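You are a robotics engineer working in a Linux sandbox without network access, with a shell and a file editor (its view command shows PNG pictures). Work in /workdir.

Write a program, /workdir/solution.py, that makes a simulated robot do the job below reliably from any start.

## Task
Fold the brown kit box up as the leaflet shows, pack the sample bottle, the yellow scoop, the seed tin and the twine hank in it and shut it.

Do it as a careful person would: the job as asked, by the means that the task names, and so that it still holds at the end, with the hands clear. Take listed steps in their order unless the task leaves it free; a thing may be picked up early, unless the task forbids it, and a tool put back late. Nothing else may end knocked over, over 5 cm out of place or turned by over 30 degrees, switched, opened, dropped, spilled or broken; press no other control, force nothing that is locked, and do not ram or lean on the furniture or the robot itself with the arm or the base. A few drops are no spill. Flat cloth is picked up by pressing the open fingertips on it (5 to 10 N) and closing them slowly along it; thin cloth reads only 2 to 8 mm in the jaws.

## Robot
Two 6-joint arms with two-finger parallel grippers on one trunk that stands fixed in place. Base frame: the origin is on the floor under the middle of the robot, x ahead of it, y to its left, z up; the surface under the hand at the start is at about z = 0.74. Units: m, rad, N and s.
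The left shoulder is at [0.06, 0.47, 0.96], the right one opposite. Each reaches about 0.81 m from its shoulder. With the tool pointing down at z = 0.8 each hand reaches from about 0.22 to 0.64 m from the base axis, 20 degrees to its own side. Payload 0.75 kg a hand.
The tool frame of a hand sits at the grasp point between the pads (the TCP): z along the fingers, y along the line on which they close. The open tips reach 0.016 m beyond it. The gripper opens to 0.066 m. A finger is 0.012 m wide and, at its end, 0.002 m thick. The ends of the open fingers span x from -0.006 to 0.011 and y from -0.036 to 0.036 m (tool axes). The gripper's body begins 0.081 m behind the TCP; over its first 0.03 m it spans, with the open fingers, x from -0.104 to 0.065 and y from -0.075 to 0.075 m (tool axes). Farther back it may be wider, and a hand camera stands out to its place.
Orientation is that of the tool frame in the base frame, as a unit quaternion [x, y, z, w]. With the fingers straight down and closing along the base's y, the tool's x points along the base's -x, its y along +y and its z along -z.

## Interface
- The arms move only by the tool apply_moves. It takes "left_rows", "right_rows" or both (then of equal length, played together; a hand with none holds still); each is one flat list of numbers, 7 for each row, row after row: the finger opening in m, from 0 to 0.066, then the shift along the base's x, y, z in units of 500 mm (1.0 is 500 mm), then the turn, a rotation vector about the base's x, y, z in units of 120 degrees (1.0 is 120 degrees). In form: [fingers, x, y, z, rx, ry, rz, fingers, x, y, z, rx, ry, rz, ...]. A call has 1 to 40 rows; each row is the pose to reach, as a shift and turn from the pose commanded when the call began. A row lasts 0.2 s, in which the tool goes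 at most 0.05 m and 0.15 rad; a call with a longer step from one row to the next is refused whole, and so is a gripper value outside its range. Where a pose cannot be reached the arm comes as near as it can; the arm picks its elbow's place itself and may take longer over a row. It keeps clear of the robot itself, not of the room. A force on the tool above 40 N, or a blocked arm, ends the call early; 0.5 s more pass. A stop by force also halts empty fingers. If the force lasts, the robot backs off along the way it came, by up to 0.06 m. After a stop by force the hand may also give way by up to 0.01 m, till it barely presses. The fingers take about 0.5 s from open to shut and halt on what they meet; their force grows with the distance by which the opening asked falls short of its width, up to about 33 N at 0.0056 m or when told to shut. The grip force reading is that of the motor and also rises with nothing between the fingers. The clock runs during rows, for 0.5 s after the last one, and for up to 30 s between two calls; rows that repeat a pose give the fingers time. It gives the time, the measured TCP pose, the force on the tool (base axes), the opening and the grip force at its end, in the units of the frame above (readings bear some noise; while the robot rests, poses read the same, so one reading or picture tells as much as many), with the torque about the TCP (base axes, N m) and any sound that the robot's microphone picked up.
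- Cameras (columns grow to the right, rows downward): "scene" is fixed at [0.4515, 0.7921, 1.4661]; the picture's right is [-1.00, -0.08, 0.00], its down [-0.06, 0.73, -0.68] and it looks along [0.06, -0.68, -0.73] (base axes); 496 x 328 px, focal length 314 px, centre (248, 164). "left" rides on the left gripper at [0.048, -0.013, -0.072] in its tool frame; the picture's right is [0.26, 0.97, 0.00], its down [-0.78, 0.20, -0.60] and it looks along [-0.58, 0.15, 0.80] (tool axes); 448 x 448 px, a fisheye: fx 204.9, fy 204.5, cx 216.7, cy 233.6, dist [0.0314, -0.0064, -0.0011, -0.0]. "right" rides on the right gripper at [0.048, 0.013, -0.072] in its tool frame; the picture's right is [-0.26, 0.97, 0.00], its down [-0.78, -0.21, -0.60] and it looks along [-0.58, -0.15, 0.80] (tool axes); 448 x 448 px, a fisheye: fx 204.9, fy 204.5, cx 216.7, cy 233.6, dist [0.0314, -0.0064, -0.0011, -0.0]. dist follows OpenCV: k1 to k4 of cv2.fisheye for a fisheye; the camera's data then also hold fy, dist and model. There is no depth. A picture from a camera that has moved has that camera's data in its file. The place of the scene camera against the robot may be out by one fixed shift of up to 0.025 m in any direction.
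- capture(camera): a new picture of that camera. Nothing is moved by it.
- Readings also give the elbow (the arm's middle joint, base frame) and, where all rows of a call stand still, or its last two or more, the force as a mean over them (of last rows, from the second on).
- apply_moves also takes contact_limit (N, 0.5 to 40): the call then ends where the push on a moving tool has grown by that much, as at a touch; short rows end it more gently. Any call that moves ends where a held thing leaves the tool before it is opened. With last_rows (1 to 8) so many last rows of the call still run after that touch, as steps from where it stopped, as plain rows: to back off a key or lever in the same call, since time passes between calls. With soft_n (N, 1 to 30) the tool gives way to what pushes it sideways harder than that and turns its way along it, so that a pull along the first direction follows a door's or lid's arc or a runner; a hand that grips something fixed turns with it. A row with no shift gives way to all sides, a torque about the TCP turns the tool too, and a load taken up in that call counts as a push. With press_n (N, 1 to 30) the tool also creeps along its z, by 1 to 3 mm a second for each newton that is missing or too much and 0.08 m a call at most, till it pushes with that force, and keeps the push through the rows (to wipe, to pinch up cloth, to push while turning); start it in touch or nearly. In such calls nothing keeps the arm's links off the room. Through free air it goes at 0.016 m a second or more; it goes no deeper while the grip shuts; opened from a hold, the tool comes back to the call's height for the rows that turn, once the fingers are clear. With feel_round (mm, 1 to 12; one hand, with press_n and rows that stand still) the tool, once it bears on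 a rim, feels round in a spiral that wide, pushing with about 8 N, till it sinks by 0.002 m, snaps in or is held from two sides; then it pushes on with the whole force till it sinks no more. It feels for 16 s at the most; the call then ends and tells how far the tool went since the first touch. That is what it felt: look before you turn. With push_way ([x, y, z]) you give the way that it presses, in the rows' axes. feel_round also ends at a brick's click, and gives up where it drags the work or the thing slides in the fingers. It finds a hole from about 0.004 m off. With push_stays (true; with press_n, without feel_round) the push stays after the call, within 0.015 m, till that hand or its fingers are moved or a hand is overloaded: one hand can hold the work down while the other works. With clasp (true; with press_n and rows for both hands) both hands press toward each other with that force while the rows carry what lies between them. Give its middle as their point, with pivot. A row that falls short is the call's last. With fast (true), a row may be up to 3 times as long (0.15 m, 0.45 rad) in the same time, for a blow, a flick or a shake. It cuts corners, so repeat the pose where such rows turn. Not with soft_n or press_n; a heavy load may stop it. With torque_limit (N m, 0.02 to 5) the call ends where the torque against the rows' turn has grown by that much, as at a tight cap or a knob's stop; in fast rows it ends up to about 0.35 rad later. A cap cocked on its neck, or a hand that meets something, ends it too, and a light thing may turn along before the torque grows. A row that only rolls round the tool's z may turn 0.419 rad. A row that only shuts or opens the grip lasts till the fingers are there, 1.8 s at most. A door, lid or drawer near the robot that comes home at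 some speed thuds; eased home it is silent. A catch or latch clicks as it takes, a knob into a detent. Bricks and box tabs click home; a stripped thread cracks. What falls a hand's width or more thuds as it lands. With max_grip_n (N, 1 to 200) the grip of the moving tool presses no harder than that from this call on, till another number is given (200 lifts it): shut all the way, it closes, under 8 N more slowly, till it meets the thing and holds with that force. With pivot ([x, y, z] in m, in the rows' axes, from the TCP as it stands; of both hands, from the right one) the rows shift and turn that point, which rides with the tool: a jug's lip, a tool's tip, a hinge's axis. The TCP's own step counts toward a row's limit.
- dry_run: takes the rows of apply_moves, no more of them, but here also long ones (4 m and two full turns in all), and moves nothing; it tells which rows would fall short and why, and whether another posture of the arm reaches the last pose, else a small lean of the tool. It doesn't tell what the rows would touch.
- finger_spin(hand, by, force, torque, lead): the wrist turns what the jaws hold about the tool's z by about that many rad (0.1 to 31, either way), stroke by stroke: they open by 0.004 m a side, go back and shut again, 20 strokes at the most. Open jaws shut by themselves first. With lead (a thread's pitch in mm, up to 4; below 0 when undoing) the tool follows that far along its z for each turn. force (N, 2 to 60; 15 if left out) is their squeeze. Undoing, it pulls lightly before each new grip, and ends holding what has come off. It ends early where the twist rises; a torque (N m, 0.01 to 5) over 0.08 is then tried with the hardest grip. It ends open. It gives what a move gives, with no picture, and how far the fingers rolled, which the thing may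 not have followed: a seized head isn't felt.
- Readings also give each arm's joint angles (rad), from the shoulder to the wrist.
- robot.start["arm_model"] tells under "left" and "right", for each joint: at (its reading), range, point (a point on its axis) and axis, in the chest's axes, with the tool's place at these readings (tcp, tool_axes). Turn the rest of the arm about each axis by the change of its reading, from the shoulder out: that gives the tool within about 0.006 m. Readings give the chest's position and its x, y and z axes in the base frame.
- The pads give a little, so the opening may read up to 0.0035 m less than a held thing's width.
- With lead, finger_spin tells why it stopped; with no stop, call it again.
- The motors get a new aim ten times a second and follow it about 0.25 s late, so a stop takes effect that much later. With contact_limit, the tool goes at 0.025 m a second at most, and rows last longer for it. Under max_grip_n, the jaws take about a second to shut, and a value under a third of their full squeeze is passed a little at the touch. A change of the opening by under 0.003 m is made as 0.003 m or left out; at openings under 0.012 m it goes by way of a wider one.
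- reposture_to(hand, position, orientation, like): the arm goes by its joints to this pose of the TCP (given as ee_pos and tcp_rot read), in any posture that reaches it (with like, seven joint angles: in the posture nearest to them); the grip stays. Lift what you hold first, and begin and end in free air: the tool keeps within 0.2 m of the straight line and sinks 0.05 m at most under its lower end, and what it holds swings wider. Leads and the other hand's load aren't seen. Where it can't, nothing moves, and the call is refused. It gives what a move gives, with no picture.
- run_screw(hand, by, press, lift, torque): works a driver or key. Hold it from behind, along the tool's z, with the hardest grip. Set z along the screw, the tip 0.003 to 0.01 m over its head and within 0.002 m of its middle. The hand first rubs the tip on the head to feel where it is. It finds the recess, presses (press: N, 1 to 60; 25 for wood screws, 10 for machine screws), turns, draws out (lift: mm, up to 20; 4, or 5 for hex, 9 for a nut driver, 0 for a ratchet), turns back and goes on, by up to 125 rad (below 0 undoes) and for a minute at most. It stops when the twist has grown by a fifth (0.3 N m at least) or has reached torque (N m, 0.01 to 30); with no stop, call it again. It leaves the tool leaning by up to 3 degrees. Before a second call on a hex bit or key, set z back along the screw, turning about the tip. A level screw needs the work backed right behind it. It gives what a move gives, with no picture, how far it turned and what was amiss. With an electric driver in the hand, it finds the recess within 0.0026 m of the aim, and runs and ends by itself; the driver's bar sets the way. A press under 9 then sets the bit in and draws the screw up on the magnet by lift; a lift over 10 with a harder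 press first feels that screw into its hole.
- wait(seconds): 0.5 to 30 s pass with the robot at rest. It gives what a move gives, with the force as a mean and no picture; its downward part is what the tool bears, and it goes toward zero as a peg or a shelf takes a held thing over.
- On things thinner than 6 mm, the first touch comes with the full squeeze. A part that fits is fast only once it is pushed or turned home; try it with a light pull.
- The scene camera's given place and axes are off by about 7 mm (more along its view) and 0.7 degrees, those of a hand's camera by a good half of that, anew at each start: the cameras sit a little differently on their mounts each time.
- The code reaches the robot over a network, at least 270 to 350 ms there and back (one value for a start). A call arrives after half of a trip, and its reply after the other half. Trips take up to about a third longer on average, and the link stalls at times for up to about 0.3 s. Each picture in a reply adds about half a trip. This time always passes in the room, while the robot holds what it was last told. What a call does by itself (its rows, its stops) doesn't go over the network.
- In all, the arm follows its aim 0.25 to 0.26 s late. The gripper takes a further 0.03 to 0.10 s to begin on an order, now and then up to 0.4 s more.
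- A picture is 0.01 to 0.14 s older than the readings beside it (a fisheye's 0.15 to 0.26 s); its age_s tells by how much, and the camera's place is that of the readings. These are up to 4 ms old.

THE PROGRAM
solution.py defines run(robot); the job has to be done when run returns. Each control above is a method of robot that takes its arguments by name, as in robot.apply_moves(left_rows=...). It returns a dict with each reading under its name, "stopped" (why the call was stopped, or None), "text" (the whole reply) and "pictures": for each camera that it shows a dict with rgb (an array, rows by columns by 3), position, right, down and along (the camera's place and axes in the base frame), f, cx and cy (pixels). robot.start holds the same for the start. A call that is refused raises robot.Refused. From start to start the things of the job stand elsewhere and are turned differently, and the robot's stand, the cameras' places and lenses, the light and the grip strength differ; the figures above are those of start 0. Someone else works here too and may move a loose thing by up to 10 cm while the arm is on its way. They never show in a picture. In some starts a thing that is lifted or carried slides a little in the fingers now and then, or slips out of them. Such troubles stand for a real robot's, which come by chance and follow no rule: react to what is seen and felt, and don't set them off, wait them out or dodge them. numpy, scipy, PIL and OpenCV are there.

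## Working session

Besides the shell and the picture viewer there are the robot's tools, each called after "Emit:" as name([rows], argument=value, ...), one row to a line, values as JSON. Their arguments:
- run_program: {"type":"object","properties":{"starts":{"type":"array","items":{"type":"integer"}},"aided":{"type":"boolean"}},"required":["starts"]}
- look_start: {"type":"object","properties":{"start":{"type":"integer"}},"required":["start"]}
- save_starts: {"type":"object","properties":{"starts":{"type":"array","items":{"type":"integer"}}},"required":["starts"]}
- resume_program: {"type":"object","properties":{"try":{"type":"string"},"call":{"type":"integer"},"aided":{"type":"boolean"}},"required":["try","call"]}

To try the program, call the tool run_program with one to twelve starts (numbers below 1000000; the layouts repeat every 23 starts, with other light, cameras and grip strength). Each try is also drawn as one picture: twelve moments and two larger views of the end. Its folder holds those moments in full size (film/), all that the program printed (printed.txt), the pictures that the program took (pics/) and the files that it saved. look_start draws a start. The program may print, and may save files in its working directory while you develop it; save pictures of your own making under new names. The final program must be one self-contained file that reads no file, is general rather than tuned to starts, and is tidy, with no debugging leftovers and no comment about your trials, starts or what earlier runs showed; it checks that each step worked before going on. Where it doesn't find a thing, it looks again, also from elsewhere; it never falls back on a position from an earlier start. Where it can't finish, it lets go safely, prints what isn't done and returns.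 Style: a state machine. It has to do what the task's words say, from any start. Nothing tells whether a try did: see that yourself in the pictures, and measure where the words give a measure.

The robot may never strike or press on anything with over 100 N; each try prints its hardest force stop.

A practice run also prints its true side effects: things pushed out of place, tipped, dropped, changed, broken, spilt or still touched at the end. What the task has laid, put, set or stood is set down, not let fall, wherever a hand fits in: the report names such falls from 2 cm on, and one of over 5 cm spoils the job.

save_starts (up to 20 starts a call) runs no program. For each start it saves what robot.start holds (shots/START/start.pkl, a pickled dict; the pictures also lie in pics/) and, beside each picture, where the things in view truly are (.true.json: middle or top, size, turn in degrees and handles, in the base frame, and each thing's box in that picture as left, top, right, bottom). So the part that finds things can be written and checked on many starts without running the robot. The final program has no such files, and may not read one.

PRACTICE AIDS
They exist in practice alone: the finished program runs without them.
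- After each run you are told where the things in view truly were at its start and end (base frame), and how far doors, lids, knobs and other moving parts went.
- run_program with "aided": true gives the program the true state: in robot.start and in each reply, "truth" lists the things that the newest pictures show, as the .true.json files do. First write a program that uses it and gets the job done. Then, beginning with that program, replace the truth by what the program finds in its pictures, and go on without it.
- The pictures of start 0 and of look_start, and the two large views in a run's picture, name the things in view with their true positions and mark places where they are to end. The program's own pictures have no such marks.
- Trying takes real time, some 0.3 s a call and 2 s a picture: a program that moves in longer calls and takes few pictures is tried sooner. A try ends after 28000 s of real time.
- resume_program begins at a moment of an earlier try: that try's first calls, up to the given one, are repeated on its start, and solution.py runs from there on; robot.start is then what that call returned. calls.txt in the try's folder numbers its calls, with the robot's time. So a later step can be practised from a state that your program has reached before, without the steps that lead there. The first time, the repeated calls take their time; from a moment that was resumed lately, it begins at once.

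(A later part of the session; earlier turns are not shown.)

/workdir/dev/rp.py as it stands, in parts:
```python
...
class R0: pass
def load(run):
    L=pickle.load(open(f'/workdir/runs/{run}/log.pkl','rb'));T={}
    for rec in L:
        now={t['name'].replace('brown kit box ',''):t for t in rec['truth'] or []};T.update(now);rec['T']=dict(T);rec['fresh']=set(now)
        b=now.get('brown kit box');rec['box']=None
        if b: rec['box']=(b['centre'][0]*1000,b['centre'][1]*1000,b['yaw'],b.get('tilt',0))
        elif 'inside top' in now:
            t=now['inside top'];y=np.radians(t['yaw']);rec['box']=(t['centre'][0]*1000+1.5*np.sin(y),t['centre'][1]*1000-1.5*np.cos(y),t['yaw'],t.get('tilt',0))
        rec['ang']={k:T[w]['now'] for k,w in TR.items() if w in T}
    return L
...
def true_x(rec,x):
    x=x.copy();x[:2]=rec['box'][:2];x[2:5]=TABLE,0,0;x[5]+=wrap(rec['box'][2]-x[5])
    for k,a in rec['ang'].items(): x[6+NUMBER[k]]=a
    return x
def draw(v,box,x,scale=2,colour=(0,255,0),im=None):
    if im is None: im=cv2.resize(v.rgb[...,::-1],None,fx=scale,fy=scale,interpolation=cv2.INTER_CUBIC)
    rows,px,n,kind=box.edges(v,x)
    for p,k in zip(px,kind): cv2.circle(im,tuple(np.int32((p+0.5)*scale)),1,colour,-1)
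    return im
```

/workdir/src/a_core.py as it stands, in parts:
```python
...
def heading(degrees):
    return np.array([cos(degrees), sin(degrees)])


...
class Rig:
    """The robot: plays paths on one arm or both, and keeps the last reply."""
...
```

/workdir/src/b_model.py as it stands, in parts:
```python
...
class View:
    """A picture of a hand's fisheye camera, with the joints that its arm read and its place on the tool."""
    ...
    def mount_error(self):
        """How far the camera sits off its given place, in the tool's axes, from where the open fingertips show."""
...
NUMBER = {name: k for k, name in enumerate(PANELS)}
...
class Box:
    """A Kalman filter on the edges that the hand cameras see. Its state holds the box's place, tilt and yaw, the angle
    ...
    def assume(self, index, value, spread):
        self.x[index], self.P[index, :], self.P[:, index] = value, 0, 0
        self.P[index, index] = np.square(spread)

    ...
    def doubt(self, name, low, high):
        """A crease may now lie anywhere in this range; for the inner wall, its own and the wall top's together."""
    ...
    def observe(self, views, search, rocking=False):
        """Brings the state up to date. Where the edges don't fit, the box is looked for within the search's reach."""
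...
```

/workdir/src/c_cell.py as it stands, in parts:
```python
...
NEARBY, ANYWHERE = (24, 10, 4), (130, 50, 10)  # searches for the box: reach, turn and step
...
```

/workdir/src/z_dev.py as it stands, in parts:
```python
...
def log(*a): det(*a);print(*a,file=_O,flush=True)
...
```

View /workdir/runs/065_start0/film.png

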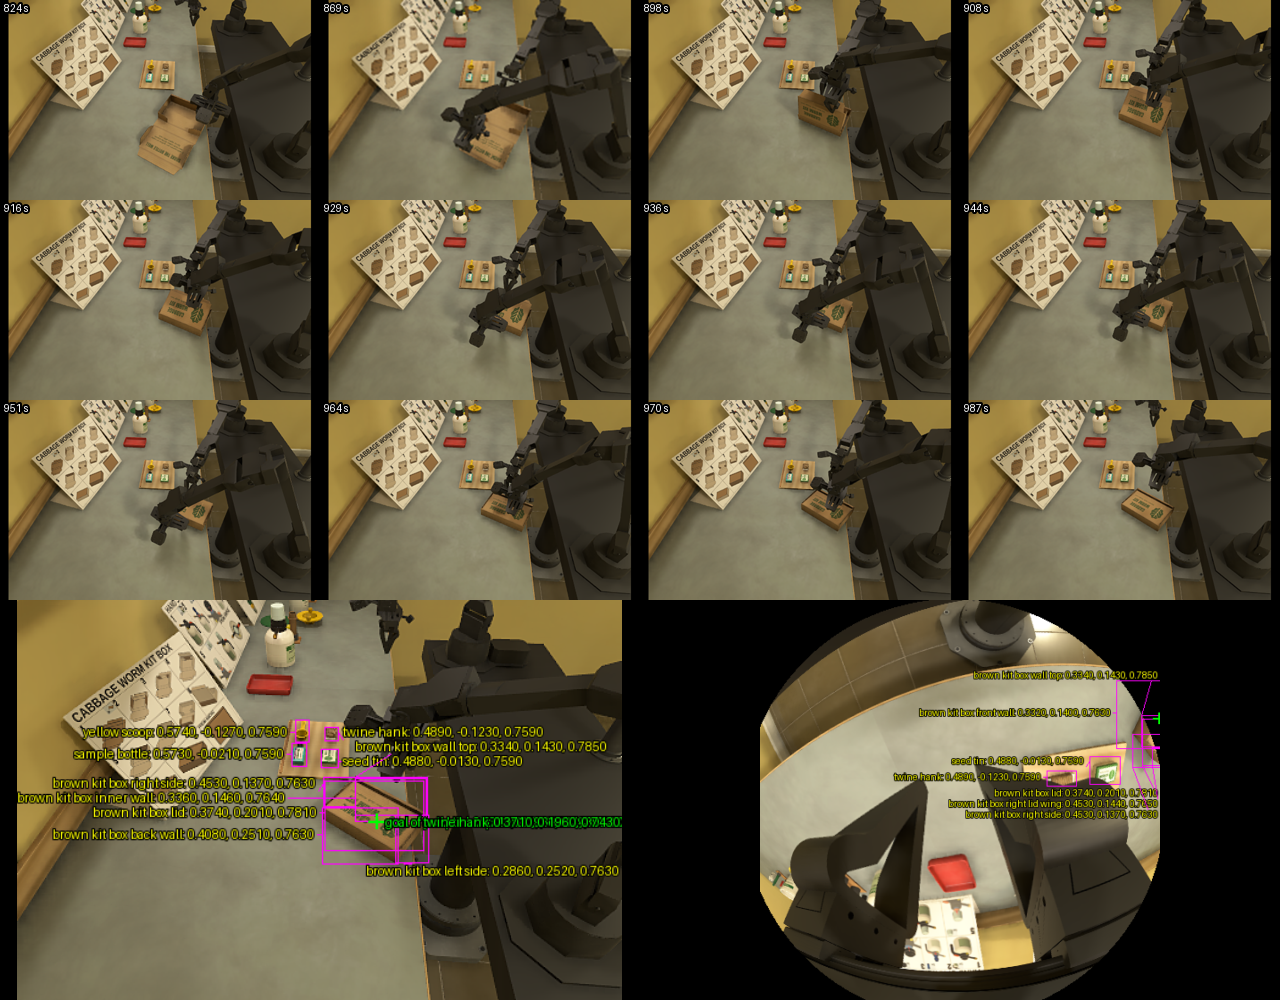

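```bash
cd /workdir && python - <<'E'
import pickle,cv2,numpy as np
L=pickle.load(open('runs/065_start0/log.pkl','rb'))
ims=[]
for i in (23,26,35,38,41,47,22,34,46):
    e=L[i];im=e['pic']['rgb'][...,::-1].copy();cv2.putText(im,f"{i} {e['cam']} {e['tag']}",(5,20),0,0.6,(255,255,255),2);ims.append(im)
cv2.imwrite('v/a.png',np.vstack([np.hstack(ims[i:i+3]) for i in (0,3,6)]))
E
```

```text
(no output)
```

View /workdir/v/a.png

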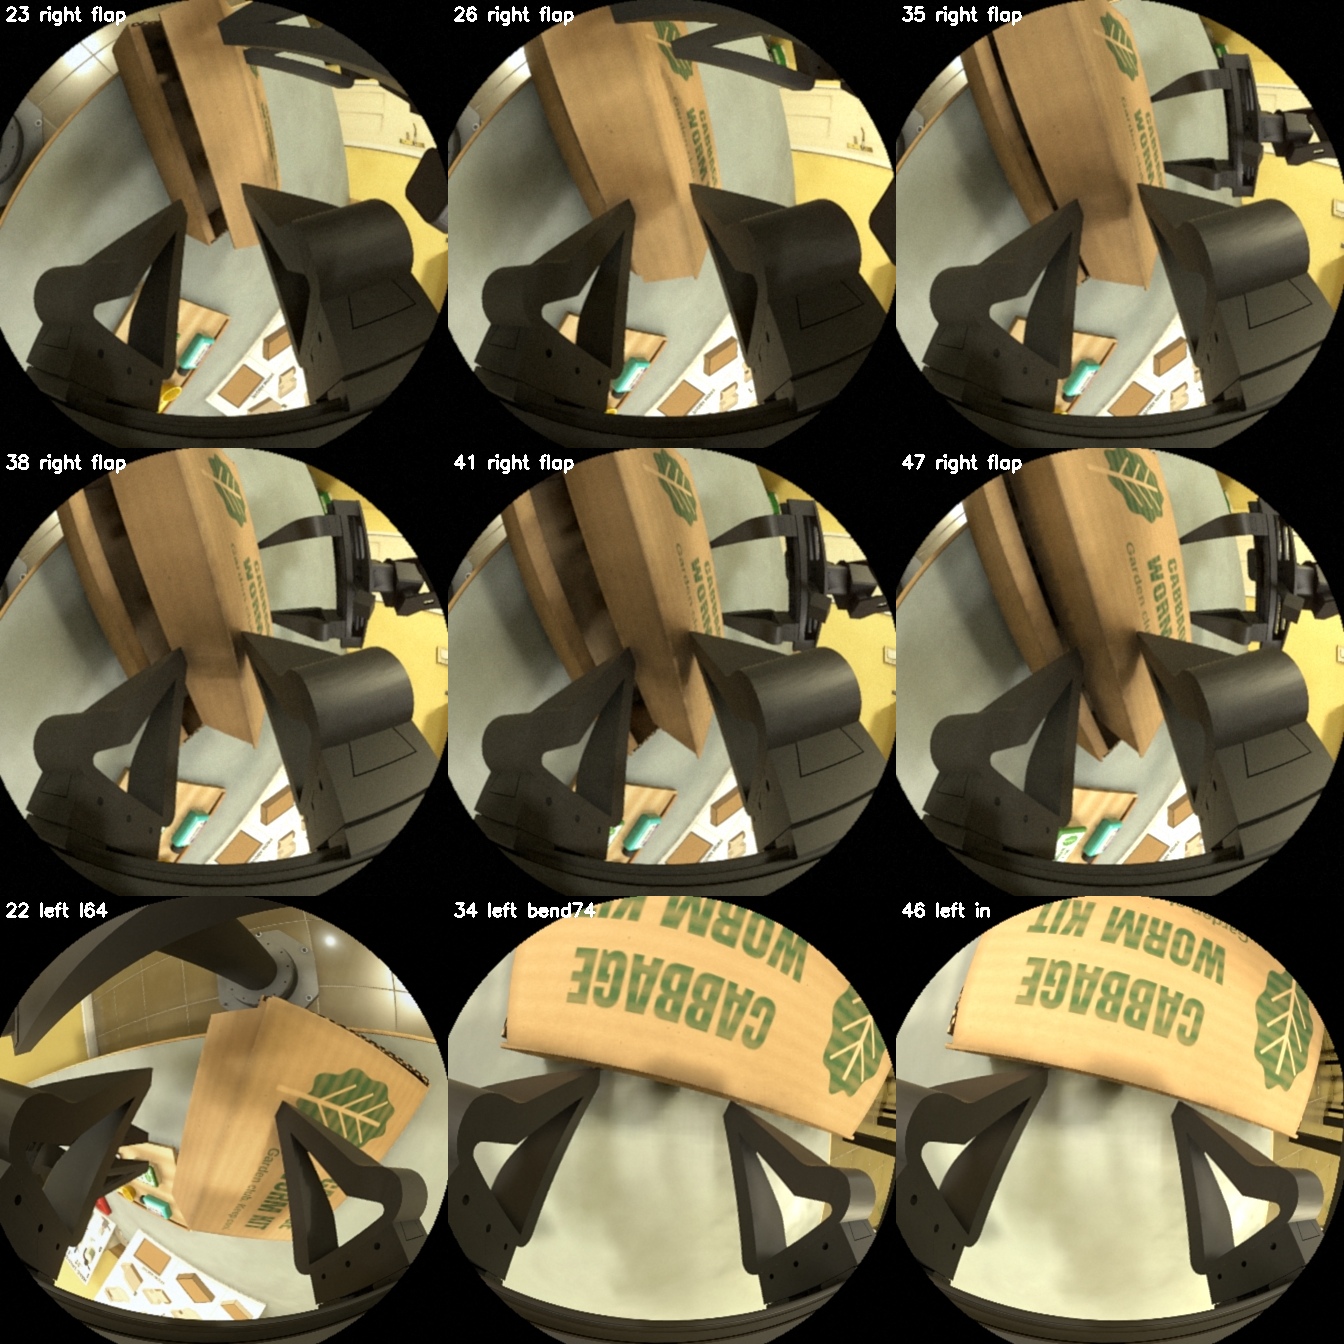

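```bash
cd /workdir && cat > dev/lid1.py <<'E'
# tracker accuracy while the lid is shut (run 065)
import sys;sys.path.insert(0,'/workdir/dev')
from rp import *
def tip(b,l,f): return np.array([66.5,1.5])+43.2*heading(b)+122.8*heading(b+l)+35*heading(b+l+f)
def go(seed,both,pics=None):
    L=load('065_start0');r=R0();r.start=L[0]['last'];rig=Rig(r);box=Box();mount={};rng=np.random.default_rng(seed);old=None;prev=None;out=[]
    for i,e in enumerate(L):
        if e['cam']=='scene': continue
        rig.reply=e['last'];arm=getattr(rig,e['cam']);v=View(arm,e['pic'])
        if arm not in mount: mount[arm]=v.mount_error()
        v.lever=v.lever+mount[arm];now=e['ang'];views=[v]
        if old is None:
            box.x=true_x(e,box.x);old=now
        if e['cam']=='left' and i in (5,8,11,16,20,25,28,31,34,37,40,43,46,49,55,57): prev=v;continue
        if e['cam']=='right' and both and i>30: views=[v,prev]
        for k in ('flap','lid','back'):
            if abs(now[k]-old[k])>2: 
                o=rng.normal(0,4 if k=='flap' else 2.5);box.assume(6+NUMBER[k],now[k]+o,5)
                if k=='flap': box.doubt(k,now[k]+o-12,now[k]+o+12)
        old=now;msg=''
        try: box.observe(views,NEARBY,i>30)
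        except Lost: msg='LOST'
        a=[box[k] for k in('back','lid','flap')];t=[now[k] for k in ('back','lid','flap')]
        if i>12: out.append(f"{i}{e['cam'][0]}{msg} "+','.join(f'{x-y:+.0f}' for x,y in zip(a,t))+' tip'+','.join(f'{x:+.0f}' for x in tip(*a)-tip(*t))+f" d{abs(box.centre-complex(*e['box'][:2])):.0f}")
        if pics and i in pics: ims.append(draw(v,box,box.x,1.5,(0,0,255))[0:520,60:620])
    print(' | '.join(out),flush=True)
ims=[]
if __name__=='__main__':
    for seed in (0,1):
        for both in (0,1): go(seed,both,(26,38,41,47) if seed==both==0 else None)
    cv2.imwrite('/workdir/v/a.png',np.vstack([np.hstack(ims[i:i+2]) for i in range(0,len(ims),2)]))
E
python dev/lid1.py
```

```text
Traceback (most recent call last):
  File "/workdir/dev/lid1.py", line 30, in <module>
    for both in (0,1): go(seed,both,(26,38,41,47) if seed==both==0 else None)
                       ~~^^^^^^^^^^^^^^^^^^^^^^^^^^^^^^^^^^^^^^^^^^^^^^^^^^^^
  File "/workdir/dev/lid1.py", line 24, in go
    if i>12: out.append(f"{i}{e['cam'][0]}{msg} "+','.join(f'{x-y:+.0f}' for x,y in zip(a,t))+' tip'+','.join(f'{x:+.0f}' for x in tip(*a)-tip(*t))+f" d{abs(box.centre-complex(*e['box'][:2])):.0f}")
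                                                                                                                                                                                 ~~~~~~~~^^^^
TypeError: 'NoneType' object is not subscriptable
```

View /workdir/v/a.png

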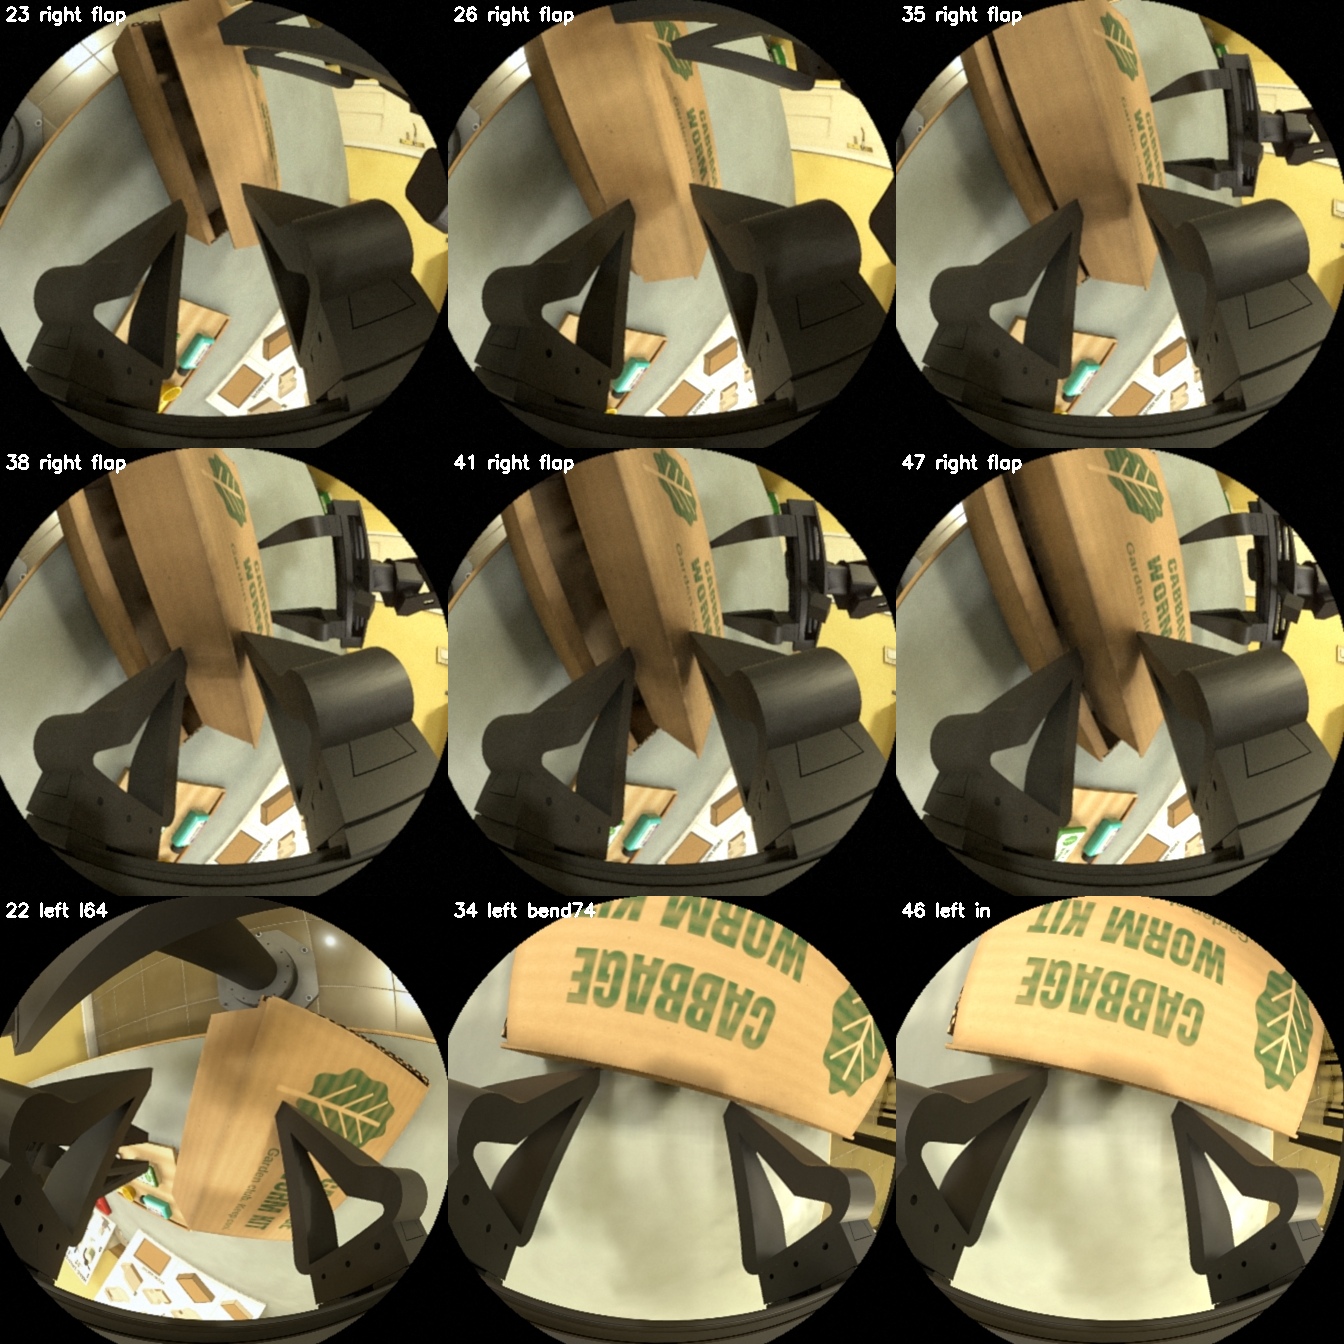

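```bash
cd /workdir && sed -i "s/        rec\['ang'\]={k:T/        rec['box']=last=rec['box'] or last\n        rec['ang']={k:T/; s/'rb'));T={}/'rb'));T={};last=None/" dev/rp.py && python dev/lid1.py
```

```text
13l +1,-0,-5 tip+1,+2 d2 | 14l +1,-0,-2 tip+1,+0 d2 | 18l +0,-1,-2 tip+0,+2 d3 | 22l -1,+1,-1 tip+1,+1 d3 | 23r +0,-1,-1 tip-0,+1 d4 | 26r +1,-1,+2 tip+0,-1 d2 | 29r +2,-2,+1 tip-1,+1 d4 | 32r +2,-2,+1 tip-1,-1 d4 | 35r +2,-2,+1 tip-0,+1 d3 | 38r +0,-1,-0 tip-0,+2 d3 | 41r +2,-2,-1 tip-2,-1 d3 | 44r +1,-1,-0 tip-1,-0 d4 | 47r +1,-1,-4 tip-3,-0 d5 | 50r +1,-1,+14 tip+7,+0 d5 | 52l +2,-0,+14 tip+7,-3 d3 | 53r +2,-2,+13 tip+7,+1 d3 | 59l +1,-1,+1 tip-0,+0 d2 | 61l +5,-2,+1 tip-0,-7 d7
13l +1,-0,-5 tip+1,+2 d2 | 14l +1,-0,-2 tip+1,+0 d2 | 18l +0,-1,-2 tip+0,+2 d3 | 22l -1,+1,-1 tip+1,+1 d3 | 23r +0,-1,-1 tip-0,+1 d4 | 26r +1,-1,+2 tip+0,-1 d2 | 29r +2,-2,+1 tip-1,+1 d4 | 32r +2,-1,+1 tip-2,-2 d3 | 35r +2,-2,+0 tip-1,+0 d2 | 38r +1,-2,+1 tip-0,+1 d4 | 41r +2,-2,+0 tip-2,+0 d2 | 44r +1,-1,-0 tip-1,+0 d4 | 47r +1,-1,-3 tip-3,-0 d4 | 50r +1,-1,+13 tip+7,+0 d5 | 52l +1,+0,+13 tip+7,-3 d4 | 53r +1,-1,+13 tip+7,+1 d5 | 59l +1,+2,+1 tip+3,-6 d6 | 61l +2,+2,+1 tip+3,-10 d6
13l +1,-0,-5 tip+1,+2 d2 | 14l +1,-0,-2 tip+1,+0 d2 | 18l +2,-2,-1 tip-1,+2 d3 | 22l +1,-2,-1 tip-1,+2 d3 | 23r +2,-2,-1 tip-1,+2 d3 | 26r +1,-0,+1 tip-0,-1 d2 | 29r +2,-2,+0 tip-1,+1 d4 | 32r +2,-2,+0 tip-1,-1 d4 | 35r +1,-3,+1 tip+0,+3 d4 | 38r +1,-0,+0 tip-1,-2 d4 | 41r +1,+1,-0 tip-1,-4 d4 | 44r +1,+0,-1 tip-1,-2 d5 | 47r +1,-0,-1 tip-2,-2 d5 | 50r +1,-0,-16 tip-10,-0 d7 | 52l +2,+1,-16 tip-10,-4 d3 | 53r +1,-0,-16 tip-10,-0 d3 | 59l -3,+1,+12 tip+8,+5 d19 | 61l -5,+3,+12 tip+10,+3 d11
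13l +1,-0,-5 tip+1,+2 d2 | 14l +1,-0,-2 tip+1,+0 d2 | 18l +2,-2,-1 tip-1,+2 d3 | 22l +1,-2,-1 tip-1,+2 d3 | 23r +2,-2,-1 tip-1,+2 d3 | 26r +1,-0,+1 tip-0,-1 d2 | 29r +2,-2,+0 tip-1,+1 d4 | 32r +2,-1,+1 tip-2,-2 d2 | 35r +2,-3,+2 tip-0,+1 d2 | 38r +1,-2,+1 tip-1,+1 d3 | 41r +5,-4,-0 tip-4,-1 d3 | 44r +4,-4,-0 tip-3,-0 d3 | 47r +1,-2,-3 tip-3,+0 d3 | 50r +1,-1,-3 tip-2,-0 d4 | 52l +1,+1,-3 tip-2,-3 d4 | 53r +1,-1,-3 tip-3,+0 d5 | 59l +1,-4,+2 tip-1,+5 d6 | 61l +2,-4,+2 tip-1,+2 d6
```

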